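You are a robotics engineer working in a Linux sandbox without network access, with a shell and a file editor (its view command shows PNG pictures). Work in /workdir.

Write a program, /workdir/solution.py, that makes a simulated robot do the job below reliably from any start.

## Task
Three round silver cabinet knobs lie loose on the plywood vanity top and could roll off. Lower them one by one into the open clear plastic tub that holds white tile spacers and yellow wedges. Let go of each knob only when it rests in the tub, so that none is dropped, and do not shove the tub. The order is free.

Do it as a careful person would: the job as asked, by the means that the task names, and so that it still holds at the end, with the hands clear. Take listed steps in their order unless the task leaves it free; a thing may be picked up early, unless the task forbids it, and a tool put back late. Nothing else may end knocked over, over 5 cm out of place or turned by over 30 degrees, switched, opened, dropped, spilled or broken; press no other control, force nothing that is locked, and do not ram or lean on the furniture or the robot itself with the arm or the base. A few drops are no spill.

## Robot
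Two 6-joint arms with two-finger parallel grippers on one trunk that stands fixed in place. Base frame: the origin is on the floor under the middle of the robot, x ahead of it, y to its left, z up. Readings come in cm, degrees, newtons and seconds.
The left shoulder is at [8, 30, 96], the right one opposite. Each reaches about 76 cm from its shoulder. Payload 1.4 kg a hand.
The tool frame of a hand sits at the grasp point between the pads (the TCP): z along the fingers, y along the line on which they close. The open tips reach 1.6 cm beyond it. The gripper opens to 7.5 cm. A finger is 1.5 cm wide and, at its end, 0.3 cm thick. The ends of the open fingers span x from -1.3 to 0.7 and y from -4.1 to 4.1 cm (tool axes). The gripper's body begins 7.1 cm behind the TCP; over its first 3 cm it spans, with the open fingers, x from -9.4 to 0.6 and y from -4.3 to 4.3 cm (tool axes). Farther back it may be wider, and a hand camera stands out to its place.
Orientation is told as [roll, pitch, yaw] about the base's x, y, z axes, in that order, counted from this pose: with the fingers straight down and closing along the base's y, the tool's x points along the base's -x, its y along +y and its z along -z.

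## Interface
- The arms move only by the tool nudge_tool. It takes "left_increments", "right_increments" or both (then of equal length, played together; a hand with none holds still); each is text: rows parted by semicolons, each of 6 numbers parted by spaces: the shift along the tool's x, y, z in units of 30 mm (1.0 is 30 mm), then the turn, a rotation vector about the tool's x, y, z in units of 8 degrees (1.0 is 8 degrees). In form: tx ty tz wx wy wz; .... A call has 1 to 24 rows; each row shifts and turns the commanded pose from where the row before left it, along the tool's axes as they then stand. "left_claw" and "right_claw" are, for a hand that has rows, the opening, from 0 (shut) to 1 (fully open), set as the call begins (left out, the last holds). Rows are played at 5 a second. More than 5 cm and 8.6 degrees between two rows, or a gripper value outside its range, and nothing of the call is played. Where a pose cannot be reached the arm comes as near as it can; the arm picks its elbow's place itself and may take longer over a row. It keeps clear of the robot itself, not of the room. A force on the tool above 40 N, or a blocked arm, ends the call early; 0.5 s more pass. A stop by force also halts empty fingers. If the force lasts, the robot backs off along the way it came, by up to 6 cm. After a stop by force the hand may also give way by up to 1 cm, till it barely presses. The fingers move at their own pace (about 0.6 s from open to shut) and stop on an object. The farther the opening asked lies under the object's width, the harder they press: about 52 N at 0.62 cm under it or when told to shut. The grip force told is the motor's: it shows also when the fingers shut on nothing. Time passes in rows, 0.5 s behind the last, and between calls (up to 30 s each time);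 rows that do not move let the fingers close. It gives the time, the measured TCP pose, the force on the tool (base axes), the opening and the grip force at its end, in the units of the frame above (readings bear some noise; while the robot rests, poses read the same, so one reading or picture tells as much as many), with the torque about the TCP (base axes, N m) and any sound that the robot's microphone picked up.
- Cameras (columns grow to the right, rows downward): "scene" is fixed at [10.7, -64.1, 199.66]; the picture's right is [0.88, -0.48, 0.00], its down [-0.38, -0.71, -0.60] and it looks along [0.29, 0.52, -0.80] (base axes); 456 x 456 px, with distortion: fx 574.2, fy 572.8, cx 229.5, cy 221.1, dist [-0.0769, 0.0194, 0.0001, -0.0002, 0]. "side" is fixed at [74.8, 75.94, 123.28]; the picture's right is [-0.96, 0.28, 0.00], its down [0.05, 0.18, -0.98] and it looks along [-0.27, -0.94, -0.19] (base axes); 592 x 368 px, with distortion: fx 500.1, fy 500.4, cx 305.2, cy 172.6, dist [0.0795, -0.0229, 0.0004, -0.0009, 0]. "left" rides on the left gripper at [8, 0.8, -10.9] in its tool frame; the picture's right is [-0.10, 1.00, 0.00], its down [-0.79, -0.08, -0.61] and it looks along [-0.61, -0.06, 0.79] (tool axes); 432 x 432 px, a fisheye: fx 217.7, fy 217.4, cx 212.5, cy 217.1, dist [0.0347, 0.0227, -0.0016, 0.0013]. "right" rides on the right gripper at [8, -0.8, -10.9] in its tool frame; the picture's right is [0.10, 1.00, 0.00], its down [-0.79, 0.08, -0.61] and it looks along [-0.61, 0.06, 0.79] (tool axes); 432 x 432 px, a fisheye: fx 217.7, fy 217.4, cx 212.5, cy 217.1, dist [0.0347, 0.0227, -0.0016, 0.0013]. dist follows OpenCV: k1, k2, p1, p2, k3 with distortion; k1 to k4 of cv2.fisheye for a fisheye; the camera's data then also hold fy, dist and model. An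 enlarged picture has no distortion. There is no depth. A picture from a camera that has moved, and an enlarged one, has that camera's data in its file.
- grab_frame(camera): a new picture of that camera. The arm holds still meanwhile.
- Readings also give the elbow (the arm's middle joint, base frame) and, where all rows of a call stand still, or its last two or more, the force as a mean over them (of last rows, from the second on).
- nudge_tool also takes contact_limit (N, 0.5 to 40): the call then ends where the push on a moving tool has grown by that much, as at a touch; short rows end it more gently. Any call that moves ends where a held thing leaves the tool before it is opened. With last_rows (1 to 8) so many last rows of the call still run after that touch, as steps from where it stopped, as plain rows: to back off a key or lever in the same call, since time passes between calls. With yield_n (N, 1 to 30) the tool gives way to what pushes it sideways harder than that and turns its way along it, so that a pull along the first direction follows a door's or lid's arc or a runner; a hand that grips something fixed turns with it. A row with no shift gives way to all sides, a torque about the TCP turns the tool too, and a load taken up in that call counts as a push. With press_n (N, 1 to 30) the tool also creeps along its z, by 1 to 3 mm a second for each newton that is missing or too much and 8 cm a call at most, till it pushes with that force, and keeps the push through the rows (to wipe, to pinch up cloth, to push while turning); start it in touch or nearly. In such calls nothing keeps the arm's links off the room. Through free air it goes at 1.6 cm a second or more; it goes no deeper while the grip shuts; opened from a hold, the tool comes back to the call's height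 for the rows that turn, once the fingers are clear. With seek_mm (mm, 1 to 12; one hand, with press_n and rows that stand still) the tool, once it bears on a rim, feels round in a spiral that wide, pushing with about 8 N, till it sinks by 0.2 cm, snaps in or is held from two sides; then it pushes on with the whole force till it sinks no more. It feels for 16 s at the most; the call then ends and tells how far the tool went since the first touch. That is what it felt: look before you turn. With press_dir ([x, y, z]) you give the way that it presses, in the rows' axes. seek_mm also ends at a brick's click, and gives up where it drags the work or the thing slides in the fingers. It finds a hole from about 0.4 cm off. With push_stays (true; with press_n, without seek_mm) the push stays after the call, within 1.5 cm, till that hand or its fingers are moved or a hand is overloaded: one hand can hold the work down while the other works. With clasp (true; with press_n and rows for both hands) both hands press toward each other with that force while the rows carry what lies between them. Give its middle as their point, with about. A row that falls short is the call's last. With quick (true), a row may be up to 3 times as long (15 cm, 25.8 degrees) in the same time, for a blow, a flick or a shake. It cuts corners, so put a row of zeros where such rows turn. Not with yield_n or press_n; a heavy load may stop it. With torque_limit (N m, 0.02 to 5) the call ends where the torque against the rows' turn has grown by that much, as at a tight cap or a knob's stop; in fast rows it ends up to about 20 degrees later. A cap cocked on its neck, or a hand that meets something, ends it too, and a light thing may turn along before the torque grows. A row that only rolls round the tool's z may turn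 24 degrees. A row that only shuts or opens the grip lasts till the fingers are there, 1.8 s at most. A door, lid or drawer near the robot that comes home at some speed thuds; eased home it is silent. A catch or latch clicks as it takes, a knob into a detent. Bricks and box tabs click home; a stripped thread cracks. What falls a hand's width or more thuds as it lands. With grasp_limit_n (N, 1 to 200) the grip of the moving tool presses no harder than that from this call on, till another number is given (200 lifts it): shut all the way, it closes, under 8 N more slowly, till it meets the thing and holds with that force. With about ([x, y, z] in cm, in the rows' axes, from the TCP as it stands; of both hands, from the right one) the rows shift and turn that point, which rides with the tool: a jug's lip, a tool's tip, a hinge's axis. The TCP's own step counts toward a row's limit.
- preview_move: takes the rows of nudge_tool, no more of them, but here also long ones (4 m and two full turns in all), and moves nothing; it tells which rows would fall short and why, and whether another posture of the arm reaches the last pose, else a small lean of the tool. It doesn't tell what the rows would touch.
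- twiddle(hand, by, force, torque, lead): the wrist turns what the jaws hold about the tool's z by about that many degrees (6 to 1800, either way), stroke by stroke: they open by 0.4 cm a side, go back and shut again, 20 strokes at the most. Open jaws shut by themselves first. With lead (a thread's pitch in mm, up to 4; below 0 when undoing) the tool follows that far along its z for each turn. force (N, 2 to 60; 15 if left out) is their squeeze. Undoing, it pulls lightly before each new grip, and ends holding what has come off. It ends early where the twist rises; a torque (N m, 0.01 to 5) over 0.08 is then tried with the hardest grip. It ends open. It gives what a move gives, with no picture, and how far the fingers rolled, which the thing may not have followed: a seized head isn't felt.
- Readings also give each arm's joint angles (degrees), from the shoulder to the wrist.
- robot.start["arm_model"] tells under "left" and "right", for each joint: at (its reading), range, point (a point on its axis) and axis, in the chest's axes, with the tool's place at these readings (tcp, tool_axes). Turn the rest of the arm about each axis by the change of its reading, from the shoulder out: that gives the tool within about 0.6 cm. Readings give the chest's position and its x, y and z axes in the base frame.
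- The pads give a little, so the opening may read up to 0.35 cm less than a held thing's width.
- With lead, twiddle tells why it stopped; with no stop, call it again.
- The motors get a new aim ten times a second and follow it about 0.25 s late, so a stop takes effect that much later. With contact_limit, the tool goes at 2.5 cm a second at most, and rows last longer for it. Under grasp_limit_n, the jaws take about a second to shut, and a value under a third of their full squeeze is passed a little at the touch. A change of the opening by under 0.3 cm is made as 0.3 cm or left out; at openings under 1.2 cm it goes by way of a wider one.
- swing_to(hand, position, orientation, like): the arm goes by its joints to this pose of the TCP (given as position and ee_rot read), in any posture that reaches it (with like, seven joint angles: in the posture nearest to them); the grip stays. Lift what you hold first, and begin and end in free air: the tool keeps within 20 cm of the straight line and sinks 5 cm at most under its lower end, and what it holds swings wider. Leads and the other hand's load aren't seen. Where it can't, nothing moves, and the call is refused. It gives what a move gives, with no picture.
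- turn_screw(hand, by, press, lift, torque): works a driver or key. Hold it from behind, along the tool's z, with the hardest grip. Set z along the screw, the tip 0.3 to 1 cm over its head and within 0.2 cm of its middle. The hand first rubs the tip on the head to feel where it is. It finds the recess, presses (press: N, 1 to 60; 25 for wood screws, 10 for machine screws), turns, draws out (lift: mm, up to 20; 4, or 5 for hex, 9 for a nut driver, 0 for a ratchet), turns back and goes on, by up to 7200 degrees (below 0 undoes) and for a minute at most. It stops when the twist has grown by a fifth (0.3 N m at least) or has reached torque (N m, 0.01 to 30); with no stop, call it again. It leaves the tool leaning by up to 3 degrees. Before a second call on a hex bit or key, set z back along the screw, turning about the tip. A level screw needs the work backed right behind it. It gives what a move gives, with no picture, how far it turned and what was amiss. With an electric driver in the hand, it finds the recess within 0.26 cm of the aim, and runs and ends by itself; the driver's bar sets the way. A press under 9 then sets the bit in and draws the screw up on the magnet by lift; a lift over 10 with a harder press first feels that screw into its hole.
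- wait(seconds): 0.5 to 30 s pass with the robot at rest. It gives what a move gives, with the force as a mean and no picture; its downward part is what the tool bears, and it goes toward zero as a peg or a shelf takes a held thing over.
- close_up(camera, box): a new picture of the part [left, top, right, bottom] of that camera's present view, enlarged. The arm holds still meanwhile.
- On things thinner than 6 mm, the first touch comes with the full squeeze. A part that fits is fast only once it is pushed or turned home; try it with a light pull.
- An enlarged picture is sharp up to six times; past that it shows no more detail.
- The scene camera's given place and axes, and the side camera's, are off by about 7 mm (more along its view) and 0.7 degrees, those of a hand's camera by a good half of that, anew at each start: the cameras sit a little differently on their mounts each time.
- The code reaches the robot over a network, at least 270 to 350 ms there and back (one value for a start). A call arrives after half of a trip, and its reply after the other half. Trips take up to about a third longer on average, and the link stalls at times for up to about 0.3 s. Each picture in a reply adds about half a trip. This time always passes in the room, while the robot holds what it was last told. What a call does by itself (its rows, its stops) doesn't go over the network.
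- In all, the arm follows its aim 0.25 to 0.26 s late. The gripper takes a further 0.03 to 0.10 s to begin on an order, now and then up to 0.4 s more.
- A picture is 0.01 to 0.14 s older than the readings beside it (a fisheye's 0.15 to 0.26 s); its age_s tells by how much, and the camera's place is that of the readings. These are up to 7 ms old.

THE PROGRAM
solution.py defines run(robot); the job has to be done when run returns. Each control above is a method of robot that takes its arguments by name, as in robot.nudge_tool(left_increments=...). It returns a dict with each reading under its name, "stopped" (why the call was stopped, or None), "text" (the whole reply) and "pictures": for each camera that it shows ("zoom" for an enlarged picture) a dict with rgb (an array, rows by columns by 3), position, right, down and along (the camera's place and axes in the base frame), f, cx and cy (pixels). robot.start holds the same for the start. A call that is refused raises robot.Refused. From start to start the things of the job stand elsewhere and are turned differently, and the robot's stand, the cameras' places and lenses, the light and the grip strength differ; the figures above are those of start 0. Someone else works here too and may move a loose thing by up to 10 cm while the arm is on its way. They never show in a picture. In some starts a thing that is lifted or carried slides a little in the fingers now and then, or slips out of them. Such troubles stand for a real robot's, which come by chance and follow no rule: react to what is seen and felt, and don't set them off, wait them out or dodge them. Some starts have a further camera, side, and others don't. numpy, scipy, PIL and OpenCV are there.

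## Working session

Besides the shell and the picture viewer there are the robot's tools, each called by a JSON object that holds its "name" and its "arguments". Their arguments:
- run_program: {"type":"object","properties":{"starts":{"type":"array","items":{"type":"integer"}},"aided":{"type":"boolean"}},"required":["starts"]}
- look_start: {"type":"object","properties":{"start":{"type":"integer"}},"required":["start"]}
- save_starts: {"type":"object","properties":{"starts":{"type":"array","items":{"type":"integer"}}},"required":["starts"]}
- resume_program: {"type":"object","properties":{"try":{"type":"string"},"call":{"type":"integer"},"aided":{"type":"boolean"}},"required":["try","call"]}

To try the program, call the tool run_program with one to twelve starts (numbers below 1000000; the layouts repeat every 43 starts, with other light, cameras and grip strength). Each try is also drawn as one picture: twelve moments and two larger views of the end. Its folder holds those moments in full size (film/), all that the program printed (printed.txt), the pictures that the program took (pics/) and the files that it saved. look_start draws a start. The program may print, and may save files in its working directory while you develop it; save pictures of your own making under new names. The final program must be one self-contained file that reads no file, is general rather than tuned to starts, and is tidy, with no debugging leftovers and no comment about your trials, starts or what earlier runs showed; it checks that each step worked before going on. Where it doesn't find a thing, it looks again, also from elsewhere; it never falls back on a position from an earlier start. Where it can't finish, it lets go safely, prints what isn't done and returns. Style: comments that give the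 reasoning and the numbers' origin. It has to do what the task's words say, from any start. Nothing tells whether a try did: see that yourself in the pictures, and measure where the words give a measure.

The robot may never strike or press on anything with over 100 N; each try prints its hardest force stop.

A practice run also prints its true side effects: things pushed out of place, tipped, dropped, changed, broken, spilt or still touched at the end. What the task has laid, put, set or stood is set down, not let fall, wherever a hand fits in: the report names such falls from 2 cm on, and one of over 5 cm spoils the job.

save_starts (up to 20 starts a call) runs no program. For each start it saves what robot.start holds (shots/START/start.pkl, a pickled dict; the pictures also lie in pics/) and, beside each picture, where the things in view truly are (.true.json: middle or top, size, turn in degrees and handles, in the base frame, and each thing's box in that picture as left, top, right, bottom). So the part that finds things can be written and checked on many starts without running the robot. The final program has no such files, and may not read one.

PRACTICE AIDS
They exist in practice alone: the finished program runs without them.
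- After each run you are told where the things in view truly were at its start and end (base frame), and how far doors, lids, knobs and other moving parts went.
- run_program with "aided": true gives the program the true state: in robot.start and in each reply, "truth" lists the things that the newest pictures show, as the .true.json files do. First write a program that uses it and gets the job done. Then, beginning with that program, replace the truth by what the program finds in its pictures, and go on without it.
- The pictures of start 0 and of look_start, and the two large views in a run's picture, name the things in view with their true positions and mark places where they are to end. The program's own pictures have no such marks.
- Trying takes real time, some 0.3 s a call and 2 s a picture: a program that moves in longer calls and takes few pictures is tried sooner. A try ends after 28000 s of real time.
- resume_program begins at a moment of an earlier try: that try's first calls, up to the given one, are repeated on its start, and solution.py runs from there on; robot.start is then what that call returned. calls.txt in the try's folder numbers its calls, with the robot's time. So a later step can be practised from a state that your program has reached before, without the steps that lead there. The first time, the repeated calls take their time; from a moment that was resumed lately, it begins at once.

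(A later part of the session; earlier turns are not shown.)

```bash
cd /workdir; ls; ls runs dev src; wc -l src/*; cat src/a_head.py
```

```text
dev
mk.sh
pics
runs
shots
solution.py
src
src_v1
start0
v
dev:
base0.py
cand.py
common.py
dist.py
e1.py
e2.py
e3.py
e4.py
e5.py
e6.py
ed.py
exp_grip.py
geo.py
grab_ts.py
jl.py
kin.py
lib.py
lib0.py
m1.py
m2.py
m3.py
m4.py
mkexp.py
p0.py
pl.sh
rel.py
replay.py
show.py
sp.py
t0.py
t1.py
t10.py
t11.py
t12.py
t13.py
t14.py
t15.py
t16.py
t17.py
t18.py
t19.py
t2.py
t20.py
t3.py
t4.py
t5.py
t6.py
t7.py
t8.py
t9.py
t_kin.py
vis0.py
vis1.py
x1.py
x2.py
x3.py

runs:
002_start0
003_start0
004_start0
005_start1
005_start18
006_start1
006_start2
006_start3
007_start1
007_start18
007_start2
007_start3
007_start4
007_start8
008_start1
009_start0
010_start1
010_start2
010_start4
011_start2
012_start2
013_start2
014_start2
015_start13
015_start19
015_start2
015_start6
016_start2
017_start2
018_start0
018_start16
018_start3
018_start5
019_start0

src:
a_head.py
b_vision.py
c_arm.py
d_plan.py
e_job.py
z_dev.py
  150 src/a_head.py
  448 src/b_vision.py
  264 src/c_arm.py
  201 src/d_plan.py
  437 src/e_job.py
   38 src/z_dev.py
 1538 total
"""Lower three loose cabinet knobs, one by one, into the tub of tile spacers and wedges.

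The scene camera says roughly where the knobs, the tub and the tall screw box are. A planner picks
the arm, the grip and the spot in the tub that leave the most room. The hand's own camera then
guides the fingers, because it sits on the hand and so shares the arm's errors. A knob is let go
only after the arm has stalled on it inside the tub.

Units: cm and degrees, in the robot's base frame.
"""

import copy
import itertools
import math
from collections import namedtuple

import cv2
import numpy as np
from scipy.ndimage import maximum_filter
from scipy.sparse.csgraph import dijkstra
from scipy.spatial.transform import Rotation

UP = np.array([0.0, 0.0, 1.0])
DOWN = np.diag([-1.0, 1.0, -1.0])  # the tool's axes at ee_rot = 0
TIP = np.array([0.7, 0.0, 1.6])  # from the TCP to between the fingers' lowest corners: a hand's pose is told there
WIDEST = 7.5  # the gripper's full opening

KNOB_COUNT = 3
TOP = 89.6  # height of the vanity; the hand camera corrects the arm's idea of it at every knob
WORK_AREA = ((30.0, 80.0), (-45.0, 55.0))  # x and y of the part of the top that the arms can reach

# The things' measured shapes. A knob is a turned part: (radius, height) from its face to its stem.
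KNOB_PROFILE = np.array([(1.35, 0), (1.58, 0.4), (1.38, 0.8), (0.595, 1.2), (0.595, 2.2), (0.79, 2.5)])
KNOB_MIDDLE = np.array([0.0, 0.0, 0.9])
KNOB_RIM = np.array([0.0, 0.0, 0.4])  # the middle of its widest ring
KNOB_WIDTH = 3.16
KNOB_SLANTS = (0, 110.6, 180)  # of its axis when it rests on its face, on its side and on its stem
KNOB_RADIUS = 1.65  # of a ball about its middle that stands in for it as an obstacle
TUB_HALF = np.array([6.5, 7.25])  # inside the rim; x runs along the wedges
TUB_HEIGHT = 7.8
TUB_LIP = 0.8  # width of the lip, wall included
TUB_DRAFT = 0.08  # the walls lean out by so much per cm
TUB_CORNER = 1.7  # radius
SPACER_TOP = 1.9  # the wedges lie on the spacers, this high over the vanity
WEDGE_HALF = np.array([4.5, 0.95])
WEDGE_ENDS = (0.25, 1.4)  # thickness at the thin and at the thick end
WEDGES = ((-0.45, -4.82, 0), (0.37, -2.4, 178), (0.0, 0.0, -2), (-0.37, 2.4, 180), (-0.25, 4.8, 1))  # x, y, turn
BOX_HALF = np.array([5.2, 4.3])  # the screw box's green lid
BOX_HEIGHT = 17.3


# ---------------------------------------------------------------------------------------- geometry


def unit(v):
    return v / np.linalg.norm(v, axis=-1, keepdims=True)


def dot(a, b):
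    return np.sum(a * b, axis=-1)


def turned(order, *angles):
    """Rotation matrices for turns about the named moving axes; the angles may be arrays."""
    angles = np.stack(np.broadcast_arrays(*angles), axis=-1)
    rotations = Rotation.from_euler(order, angles.reshape(-1, len(order)), degrees=True)
    return rotations.as_matrix().reshape(angles.shape[:-1] + (3, 3))


def spun(rotation_vector):
    return Rotation.from_rotvec(rotation_vector).as_matrix()


def aimed(heading, tilt):
    """A hand's axes when its fingers lean from straight down by the tilt, towards the heading."""
    return turned("ZY", heading, -tilt) @ DOWN


def limited(v, length):
    return v * min(1.0, length / (np.linalg.norm(v) + 1e-9))


def bearing(v):
    return math.degrees(math.atan2(v[1], v[0]))


def combinations(*values):
    """Every combination of the values, as one flat array for each argument."""
    return [a.ravel() for a in np.meshgrid(*values, indexing="ij")]


def rounded_rectangle(xy, half, radius):
    """Signed distance from a rectangle with round corners; negative inside."""
    d = np.abs(xy) - (half - radius)
    x, y = d[..., 0], d[..., 1]
    return np.hypot(np.maximum(x, 0), np.maximum(y, 0)) + np.minimum(np.maximum(x, y), 0) - radius


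class Pose:
    """A place and the axes there, as columns; or a whole array of them."""

    def __init__(self, at, axes):
        self.at, self.axes = np.asarray(at, float), np.asarray(axes, float)

    @staticmethod
    def standing(x, y, turn=0.0):
        return Pose([x, y, TOP], turned("Z", turn))

    @staticmethod
    def stack(poses):
        return Pose([p.at for p in poses], [p.axes for p in poses])

    def __len__(self):
        return len(self.at)

    def __getitem__(self, index):
        return Pose(self.at[index], self.axes[index])

    def __matmul__(self, other):
        return Pose(self.at + (self.axes @ other.at[..., None])[..., 0], self.axes @ other.axes)

    def inverse(self):
        return Pose(-self.at @ self.axes, self.axes.T)

    def moved(self, shift):
        return Pose(self.at + shift, self.axes)

    def turned_about(self, pivot, rotation):
        return Pose(pivot + rotation @ (self.at - pivot), rotation @ self.axes)

    def place(self, points):
        """Own coordinates to outer ones."""
        if np.ndim(points) == 1:
            return self.at + self.axes @ points
        return self.at[..., None, :] + points @ np.swapaxes(self.axes, -1, -2)

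    def local(self, points):
        """Outer coordinates to own ones."""
        return (points - self.at) @ self.axes

    def towards(self, other, share):
        turn = Rotation.from_matrix(other.axes @ np.swapaxes(self.axes, -1, -2)).as_rotvec()
        return Pose(self.at + share * (other.at - self.at), spun(share * turn) @ self.axes)

    def angle_to(self, other):
        return np.degrees(np.arccos(np.clip((np.sum(self.axes * other.axes, axis=(-2, -1)) - 1) / 2, -1, 1)))

    def line_to(self, other, step, turn_step):
        """Evenly spaced poses from this one to the other, both included."""
        count = max(np.linalg.norm(other.at - self.at) / step, self.angle_to(other) / turn_step, 1)
        return self.towards(other, np.linspace(0, 1, math.ceil(count) + 1)[:, None])
```

```bash
cd /workdir; cat src/c_arm.py
```

```text
# ---------------------------------------------------------------------------------------- arms

SOFT_GRIP = 14  # N; if the pads miss the rim, a hard squeeze would shoot the knob away
FIRM_GRIP = 38  # N; the pads' corners alone hold the rim, so a jolt must not move it
SCENE_DOUBT = 3.5  # the scene camera's 7 mm and 0.7 degrees, some 130 cm away, plus the arm's own error
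ARM_DOUBT = 1.5  # how far the arm's error changes from one posture to another
JOINT_MARGIN = 4  # degrees kept from the joints' stops
REACH_MARGIN = 0.5  # kept from full stretch, for the corrections that are still to come


class Setback(Exception):
    """A step did not work out; the job goes on from a fresh look."""


class Linkage:
    """An arm's joints in closed form: a turret, three hinges in one plane, a sideways swing and a roll."""

    JOINTS = [0, 1, 3, 4, 5, 6]  # the third of the seven that are told never moves

    def __init__(self, model, chest):
        axis, point = np.array(model["axis"]), np.array(model["point"]) + chest
        hand = Pose(chest + model["tcp"], np.transpose(model["tool_axes"])) @ Pose(TIP, np.eye(3))
        wrist = point[6] + axis[6] * ((point[5] - point[6]) @ axis[6])
        ahead = np.cross(axis[1], UP)
        self.base = point[0]
        self.shoulder = (point[1] - self.base) @ ahead, point[1][2]
        self.lengths = np.linalg.norm(np.diff([point[1], point[3], point[4], wrist], axis=0), axis=1)
        self.wrist = hand.local(wrist)
        self.limits = np.array(model["range"])[self.JOINTS].T + [[JOINT_MARGIN], [-JOINT_MARGIN]]
        swing_sign = -(axis[5] @ ahead) * (hand.axes[:, 0] @ ahead)
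        self.signs = np.sign([axis[0] @ UP, 1, 1, 1, swing_sign, axis[6] @ hand.axes[:, 2]])
        self.zero = np.zeros(6)
        self.zero = np.array(model["at"])[self.JOINTS] - self.solve(Pose.stack([hand]))[0][0]

    def solve(self, hands):
        """For each pose: the joint angles, the reach to spare, and points along the forearm and wrist."""
        wrist = hands.place(self.wrist)
        x, y, z = np.moveaxis(hands.axes, -1, 0)
        ahead = unit((wrist - self.base) * [1, 1, 0])
        across = np.cross(UP, ahead)

        def along(pitch):
            return ahead * np.sin(pitch)[:, None] + UP * np.cos(pitch)[:, None]

        upper, fore, last = self.lengths
        pitch = np.arctan2(dot(z, ahead), z[:, 2]) % (2 * np.pi)
        link = along(pitch)
        hinge = wrist - last * link
        out, up = dot(hinge - self.base, ahead) - self.shoulder[0], hinge[:, 2] - self.shoulder[1]
        span = np.hypot(out, up)
        bend = np.arccos(np.clip((span**2 - upper**2 - fore**2) / (2 * upper * fore), -1, 1))
        lift = np.arctan2(out, up) - np.arctan2(fore * np.sin(bend), upper + fore * np.cos(bend))
        swing_axis = np.cross(across, link)
        swing = np.arcsin(np.clip(dot(z, across), -1, 1))
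        roll = np.arctan2(-dot(y, swing_axis), dot(x, swing_axis))
        angles = np.c_[np.arctan2(ahead[:, 1], ahead[:, 0]), lift, bend, pitch - lift - bend, swing, roll]
        points = [hinge - back * along(lift + bend) for back in (0, 4, 8, 12, 16)]
        points += [wrist - 4 * link, wrist - 6 * swing_axis, wrist - 6 * swing_axis - 3 * link]
        return np.degrees(angles) * self.signs + self.zero, upper + fore - span, np.stack(points, axis=1)

    def raised(self, hands, lift):
        """The poses lifted by the shoulder alone. Near full stretch a truly upright path would swing
        three joints by degrees for each centimetre, and their unequal lags make the hand jump."""
        ahead = unit((hands.place(self.wrist) - self.base) * [1, 1, 0])
        pivot = (self.base + self.shoulder[0] * ahead) * [1, 1, 0] + self.shoulder[1] * UP
        out, up = dot(hands.at - pivot, ahead), hands.at[..., 2] - self.shoulder[1]
        angle = np.arcsin(np.clip((up + lift) / np.hypot(out, up), -1, 1)) - np.arctan2(up, out)
        return Pose(pivot, spun(np.cross(ahead, UP) * angle[..., None])) @ hands.moved(-pivot)

    def within_stretch(self, hands):
        """The poses, leaning by up to 4 degrees more where the arm would else be too short."""
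        axes = hands.axes.copy()
        for _ in range(8):
            short = self.solve(Pose(hands.at, axes))[1] < 0.15
            axes[short] = axes[short] @ turned("Y", -0.5)
        return Pose(hands.at, axes)


def hand_balls(opening, held=None):
    """The hand and its load as rows of x, y, z and radius, from the robot's description and pictures."""
    z = np.linspace(0, -8.7, 13)
    near = np.interp(-z, [0, 2.9, 6.1, 8.7], [0, 0.25, 0.9, -0.1])
    far = np.interp(-z, [0, 4.1, 6.6], [-1.12, -4.9, -9.7])
    inner = np.full_like(z, opening / 2)
    outer = inner + np.interp(-z, [0, 2, 6.6], [0.3, 0.57, 2.2])
    edges = ((near, inner), (near, outer), (far, outer))
    fingers = [np.c_[x, side * y, z, 0 * z] for side in (1, -1) for x, y in edges]
    corners = list(itertools.product([-0.1], [-4.3, 0, 4.3], [-8.7, -9.7, -10.7, -11.7], [0]))
    body = list(itertools.product([-8.7, -5.2, -1.7], [-2.9, 0, 2.9], [-10.2], [1.6]))
    motor = [(-5.1, 0, z, 3) for z in (-12.6, -15.1, -17.6)]
    camera = [(x, 0, -13.7, 0.8) for x in (-0.7, 0.8, 2.3, 3.8, 5.3)] + [(7.7, y, -12.9, 1.6) for y in (-0.8, 0.8)]
    load = [] if held is None else [[*held.place(KNOB_MIDDLE), KNOB_RADIUS]]
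    return np.vstack(fingers + [corners, body, motor, camera] + load)


class Camera:
    """One of the robot's cameras, as it stands."""

    def __init__(self, robot, name):
        self.robot, self.name = robot, name
        self.lens = robot.start["pictures"][name]

    def take(self, shot):
        return View(shot())

    def whole_view(self):
        return View(self.lens)

    def look(self):
        return self.take(lambda: self.robot.grab_frame(camera=self.name)["pictures"][self.name])

    def close_up(self, point, radius):
        """An enlarged picture of what lies within the radius of the point."""
        view = self.whole_view()
        half = min(radius * view.scale(point), view.size.min() / 2 - 1)
        middle = np.clip(view.project(point), half, view.size - half)
        box = [int(edge) for edge in (*(middle - half), *(middle + half))]
        return self.take(lambda: self.robot.close_up(camera=self.name, box=box)["pictures"]["zoom"])


class Arm(Camera):
    """An arm with its hand camera. Its poses are the motors' readings, corrected by what it has seen."""

    def __init__(self, robot, name):
        super().__init__(robot, name)
        self.linkage = Linkage(robot.start["arm_model"][name], np.array(robot.start["chest position"]))
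        self.offset, self.twist, self.doubt = np.zeros(3), np.eye(3), SCENE_DOUBT
        self.read(robot.start)
        self.command = self.reading
        self.told_mount = self.mount = self.reading.inverse() @ View(self.lens).pose
        self.held = None  # the pose in the hand of the knob that it grips
        # At the gate the hand is drawn back from the vanity; at home it is out of the scene camera's way too.
        self.gate, self.home = self.outstretched(15, 23, 6.5, 5), self.outstretched(60, 24, 6.5, 5)

    def outstretched(self, outwards, length, height, tilt):
        heading = outwards * np.sign(self.linkage.base[1])
        x, y, _ = self.linkage.base + turned("Z", heading) @ [length, 0, 0]
        return Pose([x, y, TOP + height], aimed(heading, tilt))

    def read(self, reply):
        axes = Rotation.from_euler("xyz", reply[f"{self.name}_ee_rot"], degrees=True).as_matrix() @ DOWN
        self.reading = Pose(reply[f"{self.name}_position"] + axes @ TIP, axes)
        self.width = reply[f"{self.name}_gripper_width"]

    @property
    def hand(self):
        return Pose(self.reading.at + self.offset, self.reading.axes @ self.twist)

    @property
    def lead(self):
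        """How far the command runs ahead of the soft joints."""
        return self.command.at - self.reading.at

    def as_read(self, hands):
        return Pose(hands.at - self.offset, hands.axes @ self.twist.T)

    def reaches(self, hands, margin=REACH_MARGIN):
        angles, spare, _ = self.linkage.solve(self.as_read(hands))
        low, high = self.linkage.limits
        off_own_arm = np.linalg.norm((hands.at - self.linkage.base)[:, :2], axis=1) > 19
        return off_own_arm & (spare > margin) & np.all((angles > low) & (angles < high), axis=1)

    def balls(self, hands, shape):
        """Middles and radii of balls that cover the hand, given as its shape, and the forearm."""
        links = self.linkage.solve(self.as_read(hands))[2] + self.offset
        return np.hstack([hands.place(shape[:, :3]), links]), np.r_[shape[:, 3], [4.0] * links.shape[1]]

    def play(self, rows, **options):
        text = "; ".join(" ".join(f"{value:.5f}" for value in row) for row in rows)
        try:
            reply = self.robot.nudge_tool(**{f"{self.name}_increments": text}, **options)
        except self.robot.Refused as refusal:
            self.command = self.reading
            raise Setback(f"a move of the {self.name} arm was refused: {refusal}") from refusal
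        self.read(reply)
        cut_short = reply["stopped"] or ("out of reach" in reply["text"] and "out of reach")
        if cut_short:
            self.command = self.reading
        # A knob is 1.6 cm wide at the least, and the pads give 0.35.
        if self.held is not None and (self.width < 0.9 or "left the tool" in str(cut_short)):
            self.held = None
            raise Setback("a knob slipped out of the fingers")
        if cut_short:
            raise Setback(f"the {self.name} arm stopped: {cut_short}")

    def drive(self, command, step):
        """Lead the command along a line, a step and 4 degrees a row."""
        line = self.linkage.within_stretch(self.command.line_to(command, step, 4))
        tcp = Pose.stack([self.command, *line[1:]]) @ Pose(-TIP, np.eye(3))
        back = np.swapaxes(tcp.axes[:-1], 1, 2)
        shifts = (back @ np.diff(tcp.at, axis=0)[..., None])[..., 0]
        turns = Rotation.from_matrix(back @ tcp.axes[1:]).as_rotvec(degrees=True)
        self.command = line[-1]
        for rows in np.array_split(np.c_[shifts / 3, turns / 8], math.ceil(len(turns) / 24)):
            self.play(rows)

    def move(self, hand, step=1.0):
        """The command keeps its lead: upwards against the sag, and on short ways against friction too."""
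        short = np.linalg.norm((hand.at - self.hand.at)[:2]) < 3
        command = self.as_read(hand).moved(short * self.lead * [1, 1, 0])
        self.drive(self.linkage.raised(command, max(self.lead[2], 0)), step)

    def shift(self, change):
        self.drive(self.linkage.raised(self.command.moved(change * [1, 1, 0]), change[2]), 0.5)

    def settle(self, point, tolerance):
        """The soft joints stop short of the command, so lead it on until the hand is at the point."""
        for _ in range(5):
            error = point - self.hand.at
            # More than 2.5 cm of lead is no longer friction and sag: something is in the way.
            if np.linalg.norm(error) < tolerance or np.linalg.norm(self.lead + 0.8 * error) > 2.5:
                break
            self.shift(0.8 * error)

    def open(self, width):
        self.held = None
        self.play(np.zeros((2, 6)), **{f"{self.name}_claw": min(width / WIDEST, 1.0)})

    def shut(self, force):
        self.play(np.zeros((3, 6)), grasp_limit_n=force, **{f"{self.name}_claw": 0.0})

    def take(self, shot):
        """A picture is up to 0.26 s older than its camera's place, so it counts only once the arm rests."""
        for _ in range(4):
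            picture, before = shot(), self.reading
            self.reading = View(picture).pose @ self.told_mount.inverse()
            if np.linalg.norm(self.reading.at - before.at) < 0.15:
                break
        return View(picture, self.hand @ self.mount)

    def whole_view(self):
        return View(self.lens, self.hand @ self.mount)

    def find_fingers(self):
        """Measure the camera's place against the open fingertips; it is told up to 2 cm wrong."""
        shape = FingerShape(self.close_up(self.hand.place(FingerShape.middle), 5.5))
        fingers = shape.search([self.hand], 1.4, np.arange(0.88, 1.13, 0.02))
        fingers, quality = shape.fit(fingers, (0.15, 0.1, 0.08), shift=1, tilt=0.01, turn=0.01)
        if quality < 0.4:  # 0.6 with all edges in sight, 0.15 by chance
            return False
        self.mount = fingers.inverse() @ shape.view.pose
        return True

    def learn(self, seen, expected=None):
        """Correct the hand's pose by a thing that rests on the vanity, and give the thing's own pose.

        The thing's height tells the hand's. If it stands, its slant tells the hand's slant. If it is
        expected at a place, the difference is put down to the hand, as far as that is in doubt; but
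        a much greater one means that the thing has been moved."""
        if stands(seen):
            upright = spun(0.8 * np.cross(seen.axes[:, 2], UP))  # a part of it is the fit's own noise
            seen = seen.turned_about(self.hand.at, upright)
            self.twist = self.reading.axes.T @ upright @ self.hand.axes
        thing = resting(seen)
        change = UP * (thing.at - seen.at)
        if expected is not None:
            aside = (expected.place(KNOB_MIDDLE) - thing.place(KNOB_MIDDLE)) * [1, 1, 0]
            if np.linalg.norm(aside) < self.doubt + 1:
                aside = limited(aside, self.doubt)
                thing, change, self.doubt = thing.moved(aside), change + aside, 0.0
        self.offset = self.offset + change
        return thing
```

```bash
cd /workdir; cat src/e_job.py
```

```text
# ---------------------------------------------------------------------------------------- the job

KNOB_MATCH = 0.3  # a knob scores 0.4 to 0.65, the edges of other things up to 0.25
TUB_MATCH = 0.27  # 0.4 to 0.7 with all wedges in place; under 0.25 the fit may be a centimetre off
RIM_GRIP = (2.7, 3.4)  # on a knob's rim the fingers read its width less up to 0.35 cm; on its taper, less
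SLACK = 1.8  # friction alone can hold the hand still while the command moves so far
STALL = 1.2  # once that is taken up, a hand that stays behind by so much bears on something, with 2 to 7 N
ROUNDS = 14  # three knobs, a push for each, and room for setbacks


def apart(one, other):
    return np.linalg.norm((one.place(KNOB_MIDDLE) - other.place(KNOB_MIDDLE))[:2])


def on_pads(knob, slack):
    """Whether the rim of a knob, given in the hand's frame, lies on the pads, or within the slack of them."""
    x, y, z = knob.place(KNOB_RIM)
    return max(x, z) < slack and x > z - 1.0 and abs(y) < 0.45


class Job:
    def __init__(self, robot):
        self.scene = Camera(robot, "scene")
        self.arms = [Arm(robot, name) for name in ("left", "right")]
        self.room = Room()
        self.hidden = []  # the loose knobs that only a hand camera has seen
        self.visits = []  # the knobs that an arm has gone for, where they stood then

    @property
    def missing(self):
        return max(KNOB_COUNT - len(self.room.stowed) - len(self.room.loose), 0)

    def run(self):
        for _ in range(ROUNDS):
            try:
                if self.room.box is None:
                    self.park()
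                self.survey()
                arm, knob, push = self.choose()
                if arm is None:
                    break
                self.visits.append(copy.copy(knob))
                if push:
                    self.push(arm, knob, push)
                else:
                    self.pick(arm, knob)
                    self.stow(arm)
            except Setback as setback:
                print(f"Setback: {setback}.")
            finally:
                for arm in self.arms:
                    self.withdraw(arm)
        self.report()

    def report(self):
        print(f"{len(self.room.stowed)} of {KNOB_COUNT} knobs were set down in the tub.")
        for knob in self.room.loose:
            print(f"Not done: a knob is still on the vanity, at x {knob.at[0]:.0f}, y {knob.at[1]:.0f}.")
        if self.room.tub is None:
            print("Not done: the tub was not found.")
        elif self.missing:
            print("Not done: a knob is neither set down nor on the vanity. If it slipped, it may lie in the tub.")

    # Moving

    def park(self):
        for arm in self.arms:
            measured = arm.find_fingers()
            # The hands start just in front of the vanity's edge and below it, so they rise first.
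            for via in (arm.hand.moved(UP * (arm.gate.at - arm.hand.at)), arm.gate, arm.home):
                arm.move(via, step=3)
            if not measured:
                arm.find_fingers()
            note("mount", arm.name, measured, arm.mount.at - arm.told_mount.at)

    def travel(self, arm, goal):
        for via in plan_route(arm, self.room, goal):
            note("via", arm.name, via)
            arm.doubt = max(arm.doubt, min(ARM_DOUBT, arm.doubt + 0.1 * np.linalg.norm(via.at - arm.hand.at)))
            arm.move(via, step=3 if arm.held is None else 2)
            arm.settle(via.at, 0.8)

    def rise(self, arm, height):
        """Straight up, until the fingers and what they hold are so high over the vanity."""
        bottom = arm.hand.at[2] if arm.held is None else min(arm.hand.at[2], lowest_point(arm.hand @ arm.held))
        if bottom < TOP + height - 0.5:
            goal = arm.linkage.raised(arm.hand, TOP + height - bottom)
            arm.move(goal)
            arm.settle(goal.at, 0.8)

    def get_clear(self, arm):
        in_tub = self.room.inside_tub(arm.hand.at) > -2.5 and arm.hand.at[2] > TOP + 1
        self.rise(arm, TUB_HEIGHT + RIM_HOVER if in_tub else PICK_HOVER)

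    def withdraw(self, arm):
        for _ in range(3):
            try:
                if self.room.box is not None and np.linalg.norm(arm.hand.at - arm.home.at) > 6:
                    self.get_clear(arm)
                    self.travel(arm, arm.home)
                return
            except Setback as setback:
                print(f"Setback: {setback}.")

    # Finding things from afar

    def survey(self):
        """Find the box, the tub and the loose knobs; with the hand cameras what the scene camera lacks."""
        view = self.scene.look()
        rough, _ = find_box(view)
        box, quality = find_box(self.scene.close_up(rough.at + BOX_HEIGHT * UP, 14))
        if self.room.box is None or quality > 0.5:  # 0.7 to 0.9 with the whole lid in sight
            self.room.box = box
        note("box", box, quality)
        self.find_tub(self.scene, view)
        earlier, self.room.loose = self.room.loose, []
        self.find_knobs(self.scene, view)
        # A knob that the scene camera doesn't show stays on the list until a hand finds it gone.
        self.hidden = [knob for knob in earlier if self.is_new(knob, 4.5)][: self.missing]
        self.room.loose += self.hidden
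        for outwards, arm in itertools.product((-25, 10), self.arms):
            if self.room.tub is not None and not self.missing:
                return
            # From high above the front edge, with the fingers out of its way, a hand camera sees all the top.
            self.travel(arm, arm.outstretched(outwards, 36, 28, 40))
            view = arm.look()
            if self.room.tub is None:
                self.find_tub(arm, view)
            self.hidden += self.find_knobs(arm, view)
            self.withdraw(arm)

    def is_new(self, knob, distance):
        return all(apart(knob, other) > distance for other in self.room.loose)

    def find_tub(self, camera, view):
        known = self.room.tub
        guesses = guess_tub(view, known)
        if not guesses:
            return False
        near = camera.close_up(guesses[0].place(TubShape.middle), 11)
        tub, quality = match_tub(near, guesses, self.room.stowed, tilt=0.7)
        tub = on_vanity(near, tub, TubShape.middle)
        note("tub", camera.name, tub, quality)
        # Knobs shift and hide the wedges, so the first sight holds unless the tub has clearly been moved.
        if known is None or not tub_stayed(view, known) or (quality > 0.4 and tub.angle_to(known) > 12):
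            self.room.tub = tub
        return True

    def find_knobs(self, camera, view):
        """Check knob-like blobs in close-ups until no knob is missing; gives the new ones."""
        found = []
        guesses = [guess for guess in knob_candidates(view) if self.room.inside_tub(guess.at) < -TUB_LIP]
        for guess in guesses[:10]:
            # Even with all knobs in the tub, the likeliest blob is checked.
            if guess is not guesses[0] and not self.missing:
                break
            near = camera.close_up(guess.place(KNOB_MIDDLE), 7)
            if camera is self.scene:
                knob, quality = match_knob(near, attitudes(guess), 1.2)
                knob = on_vanity(near, knob, KNOB_MIDDLE)
            else:  # the hand's slant is in doubt, so the knob's size tells the range better
                knob, quality = match_knob(near, attitudes(guess), 1.2, (0.88, 1.0, 1.12))
                knob = resting(knob)
            note("candidate", camera.name, knob, quality)
            new = self.is_new(knob, 2.5 if camera is self.scene else 5)
            if quality > KNOB_MATCH and new and self.room.inside_tub(knob.at) < 0:
                self.room.loose.append(knob)
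                found.append(knob)
        return found

    # Deciding

    def ways(self):
        """For each loose knob: the arms and pushes that may serve, with their ratings of the spots."""
        model = Pose.standing(0, 0)
        held = grip_pose(model, aimed(0, PICK_TILT)).inverse() @ model
        drops = {arm: plan_drops(arm, self.room, held, SPOTS).score for arm in self.arms}

        def rating(score, taker):
            # Near a knob the hand knows the box and the tub only through the scene camera: 0.4 cm less well.
            return np.minimum(score - 0.4, drops[taker]) + 0.1 * (score - ROOMY)

        for knob in self.room.loose:
            ways = [(arm, None, rating(plan_pick(arm, self.room, knob).score, arm)) for arm in self.arms]
            if max(way[2].max() for way in ways) < 0.6:
                for arm, taker in itertools.permutations(self.arms):
                    push = plan_push(arm, taker, self.room, knob)
                    ways.append((arm, push, rating(push.score, taker) - 0.2))
            note("ways", knob, [(way[0].name, way[1] and way[1].strokes, round(float(way[2].max()), 2)) for way in ways])
            if any(np.isfinite(way[2].max()) for way in ways):
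                yield knob, ways

    def choose(self):
        """The next arm and knob, and the push if that knob first has to be brought into reach."""
        tasks = list(self.ways()) if self.room.tub is not None and self.room.loose else []
        if not tasks:
            return None, None, None
        tasks = tasks[:KNOB_COUNT]
        spots = allot([np.max([way[2] for way in ways], axis=0) for _, ways in tasks])
        choices = []
        for (knob, ways), spot in zip(tasks, spots):
            arm, push, _ = max(ways, key=lambda way: (way[2][spot], way[2].max()))
            # A knob that gave trouble waits, and far spots come first, so that no hand reaches over a knob.
            tries = sum(apart(knob, visit) < 2 for visit in self.visits)
            reach = np.linalg.norm(self.room.tub.place(SPOTS[spot]) - arm.linkage.base)
            note("task", knob, arm.name, push and push.strokes, SPOTS[spot], tries, reach)
            choices.append(((-tries, push is not None, reach), (arm, knob, push)))
        return max(choices, key=lambda choice: choice[0])[1]

    # Taking a knob

    def match_near(self, arm, knob, reach):
        view = arm.close_up(knob.place(KNOB_MIDDLE), 2.2 + reach)
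        seen, quality = match_knob(view, [knob], reach, 1 + np.linspace(-0.12, 0.12, 5))
        note("sight", arm.name, seen, quality, arm.hand)
        if quality < KNOB_MATCH:
            self.room.loose.remove(knob)
            raise Setback("the knob is not where it was")
        return seen

    def sight_knob(self, arm, knob, reach):
        """Look at a knob on the vanity, and correct its pose and the hand's height and slant."""
        found = arm.learn(self.match_near(arm, knob, reach))
        knob.at, knob.axes = found.at, found.axes

    def align_with_scene(self, arm, knob):
        """Find the hand's error by a knob that the scene camera has placed: the box and tub share it."""
        seen = self.match_near(arm, knob, arm.doubt + 1)
        nearest = min(self.room.loose, key=lambda other: apart(other, seen))
        if apart(nearest, seen) > 2 and sum(apart(knob, visit) < 1 for visit in self.visits) == 1:
            # So great an error may as well be a knob that has been moved since.
            if match_knob(self.scene.close_up(nearest.place(KNOB_MIDDLE), 7), [nearest], 0.5)[1] < KNOB_MATCH:
                raise Setback("the knob may have been moved")
        arm.learn(seen, nearest)
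        note("learnt", arm.offset, np.degrees(Rotation.from_matrix(arm.twist).as_rotvec()))
        for other in self.arms:
            if other.doubt == SCENE_DOUBT:
                other.offset, other.doubt = arm.offset * [1, 1, 0], 2.5

    def approach(self, arm, knob, axes=None):
        """Bring the open fingers down on either side of the knob."""
        arm.open(PICK_OPENING)
        for attempt in range(3):
            plan = plan_pick(arm, self.room, knob, axes)
            note("pick", arm.name, plan.hand, plan.score)
            if not np.isfinite(plan.score):
                raise Setback("the knob is out of this arm's reach after all")
            if attempt and np.linalg.norm(plan.hover.at - arm.hand.at) < 3 and plan.hover.angle_to(arm.hand) < 10:
                break
            self.travel(arm, plan.hover)
            if attempt == 0 and knob not in self.hidden:
                self.align_with_scene(arm, knob)
            self.sight_knob(arm, knob, arm.doubt + 2.5)
        # At half the height the tips are still above the knob, and its place is seen to a millimetre.
        self.hover_over(arm, knob, grip_pose(knob, plan.hand.axes).towards(plan.hover, 0.5))
        self.straddle(arm, knob, plan.hand.axes)

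    def hover_over(self, arm, knob, goal):
        arm.move(goal)
        arm.settle(np.r_[goal.at[:2], arm.hand.at[2]], 0.25)
        self.sight_knob(arm, knob, 1.2)

    def straddle(self, arm, knob, axes):
        """Set the fingertips down beside the knob. They don't slide on the vanity, so they aim from above it."""
        for _ in range(3):
            self.hover_over(arm, knob, arm.linkage.raised(grip_pose(knob, axes), 1.2))
            goal = grip_pose(knob, axes)
            arm.move(goal)
            arm.settle(goal.at, 0.22)
            self.sight_knob(arm, knob, 1.0)
            note("rim", arm.hand.local(knob.place(KNOB_RIM)), arm.hand.at - grip_pose(knob, axes).at, arm.lead)
            if on_pads(arm.hand.inverse() @ knob, 0.08):
                return
        raise Setback("the fingers did not get round the knob")

    def push(self, arm, knob, push):
        self.approach(arm, knob, push.axes)
        for stroke in range(push.strokes):
            if stroke:
                self.straddle(arm, knob, push.axes)
            goal = arm.hand.at + (STROKE + (PICK_OPENING - KNOB_WIDTH) / 2) * push.way
            arm.shift(goal - arm.hand.at)
            arm.settle(goal, 0.5)
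            knob.at = knob.at + STROKE * push.way
            self.sight_knob(arm, knob, 1.5)
        arm.move(grip_pose(knob, push.axes))

    def sight_held(self, arm):
        """Measure how the knob sits in the fingers; it may have slid."""
        knob = arm.hand @ arm.held
        axis = np.radians(arm.hand.axes[:, 1])
        guesses = [knob.turned_about(knob.place(KNOB_RIM), spun(angle * axis)) for angle in (0, -15, 15)]
        seen, quality = match_knob(arm.close_up(knob.place(KNOB_MIDDLE), 3.2), guesses, 0.8, (0.95, 1.0, 1.05))
        held = arm.hand.inverse() @ seen
        note("held", held.place(KNOB_RIM), np.degrees(np.arccos(seen.axes[:, 2] @ knob.axes[:, 2])), quality, arm.width)
        # The fingers hide part of the outline, so less of a match will do if it lies midway between them.
        if quality > 0.8 * KNOB_MATCH and abs(held.place(KNOB_RIM)[1]) < 0.3:
            arm.held = held

    def pick(self, arm, knob):
        self.approach(arm, knob)
        for force in (SOFT_GRIP, FIRM_GRIP):
            arm.shut(force)
            note("shut", arm.width)
            if not RIM_GRIP[0] < arm.width < RIM_GRIP[1]:
                arm.open(PICK_OPENING)
                raise Setback("the fingers missed the knob's rim")
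        arm.held = arm.hand.inverse() @ knob
        self.room.loose.remove(knob)
        self.rise(arm, 1.5)
        self.sight_held(arm)
        if arm.width < RIM_GRIP[0] or not on_pads(arm.held, 0.25):
            self.set_back(arm)
            raise Setback("the grip was too poor to carry the knob")

    # Setting it down

    def descend(self, arm, floor):
        """Lower the held knob until the arm stalls; tells whether that is at the floor's height.

        The force readings are too coarse to feel a touch, but the soft joints show it."""
        lowest, mark = arm.hand.at[2], arm.command.at[2] - SLACK
        while arm.command.at[2] > mark - STALL:
            gap = lowest_point(arm.hand @ arm.held) - floor
            note("lower", arm.hand.at, arm.lead, gap)
            if gap < -2:  # deeper than the spacers give
                return False
            arm.shift(-np.clip(gap / 3, 0.31, 1.0) * UP)
            if arm.hand.at[2] < lowest - 0.2:  # the hand wavers by less than that when it bears on something
                lowest, mark = arm.hand.at[2], min(mark, arm.command.at[2])
        note("stalled", arm.hand.at, arm.lead, lowest_point(arm.hand @ arm.held) - floor)
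        return lowest_point(arm.hand @ arm.held) - floor < 0.8

    def set_back(self, arm):
        """Put the held knob down on the vanity, straight below."""
        self.descend(arm, TOP)
        arm.open(PICK_OPENING)

    def sight_tub(self, arm):
        """Correct the hand's pose by the wedges, if they are seen well enough where they are expected."""
        seen, quality = match_tub(arm.look(), [self.room.tub], self.room.stowed, tilt=3)
        note("tub sight", seen, quality, self.room.tub, arm.hand, arm.doubt)
        reach = arm.doubt + 0.9  # the last sight may have been that much off too
        if quality < TUB_MATCH or np.linalg.norm(seen.at - self.room.tub.at) > reach:
            return False
        arm.doubt = reach
        self.room.tub = arm.learn(seen, self.room.tub)
        note("learnt", arm.offset, np.degrees(Rotation.from_matrix(arm.twist).as_rotvec()))
        return True

    def choose_spot(self, arm, barred):
        rating = plan_drops(arm, self.room, arm.held, SPOTS).score
        for spot in barred:
            rating = rating - 0.5 * crowding(SPOTS, spot)
        others = [np.max([way[2] for way in ways], axis=0) for _, ways in self.ways()]
        if not np.isfinite(rating.max()):
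            raise Setback("no spot in the tub is in reach")
        return SPOTS[allot([rating] + others[: KNOB_COUNT - 1])[0]]

    def plan_drop(self, arm, spot):
        """The best way to set the held knob down at the spot or next to it, and the height of its support."""
        near = SPOTS[np.linalg.norm((SPOTS - spot)[:, :2], axis=1) < 1.1]
        plans = plan_drops(arm, self.room, arm.held, near)
        best = np.argmax(plans.score - 0.2 * np.linalg.norm(near - spot, axis=1))
        note("drop", near[best], plans.hand[best], plans.hover[best], plans.score[best])
        if not np.isfinite(plans.score[best]):
            raise Setback("the spot in the tub is out of reach after all")
        return plans.hand[best], plans.hover[best], TOP + near[best][2]

    def lower_into_tub(self, arm, spot, tub_checked):
        _, hover, _ = self.plan_drop(arm, spot)
        # Right above the tub the camera looks past the wedges, so the hand first looks from short of it.
        lookouts = Pose.stack([hover.moved(-back * unit(hover.axes[:, 2] * [1, 1, 0])) for back in (8, 6, 4)])
        usable = arm.reaches(lookouts) & (self.room.clearance(arm, lookouts, hand_balls(arm.width, arm.held)) > 2)
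        self.travel(arm, lookouts[usable][0] if usable.any() else hover)
        if not (self.sight_tub(arm) or tub_checked or tub_stayed(self.scene.look(), self.room.tub)):
            raise Setback("the tub is not seen where it was")
        self.sight_held(arm)
        for attempt in range(3):
            goal, hover, floor = self.plan_drop(arm, spot)
            if attempt and np.linalg.norm(hover.at - arm.hand.at) < 1.5 and hover.angle_to(arm.hand) < 12:
                break
            self.travel(arm, hover)
            self.sight_tub(arm)
        for share in (0.9, 0.6, 0.35):
            via = goal.towards(hover, share)
            arm.move(via, step=0.7)
            arm.settle(np.r_[via.at[:2], arm.hand.at[2]], 0.25)
            if share < 0.9:
                self.sight_tub(arm)
        self.sight_held(arm)
        if not self.descend(arm, floor):
            raise Setback("the knob did not come to rest on the wedges")

    def stow(self, arm):
        origin, barred = arm.linkage.raised(arm.hand, 3), []
        for _ in range(4):
            try:
                barred.append(self.choose_spot(arm, barred))
                self.lower_into_tub(arm, barred[-1], tub_checked=len(barred) > 1)
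                break
            except Setback as setback:
                if arm.held is None:
                    raise
                print(f"Setback: {setback}.")
            # Back where the knob came from, the arm is out of the cameras' way.
            self.get_clear(arm)
            self.travel(arm, origin)
            tub = self.room.tub
            if not self.find_tub(self.scene, self.scene.look()):
                self.find_tub(arm, arm.look())
            if self.room.tub is not tub:
                barred = []
        else:
            self.set_back(arm)
            raise Setback("the knob had to be set back on the vanity")
        knob = arm.hand @ arm.held
        arm.open(RELEASE_OPENING)
        self.room.stowed.append(self.room.tub.inverse() @ knob)
        self.get_clear(arm)
        self.sight_stowed(arm, knob)
        note("look", self.scene.close_up(self.room.tub.at, 11) and 0)

    def sight_stowed(self, arm, knob):
        """See where the knob just released has settled, so that the next ones keep off it."""
        level = UP * (lowest_point(knob) - TOP)
        guesses = [guess.moved(level) for guess in attitudes(knob)]
        seen, quality = match_knob(arm.close_up(knob.place(KNOB_MIDDLE), 4), guesses, 1.2, (0.95, 1.0, 1.05))
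        note("stowed", knob, seen, quality)
        if quality > KNOB_MATCH and apart(seen, knob) < 2.5:
            self.room.stowed[-1] = self.room.tub.inverse() @ seen


def run(robot):
    Job(robot).run()
```

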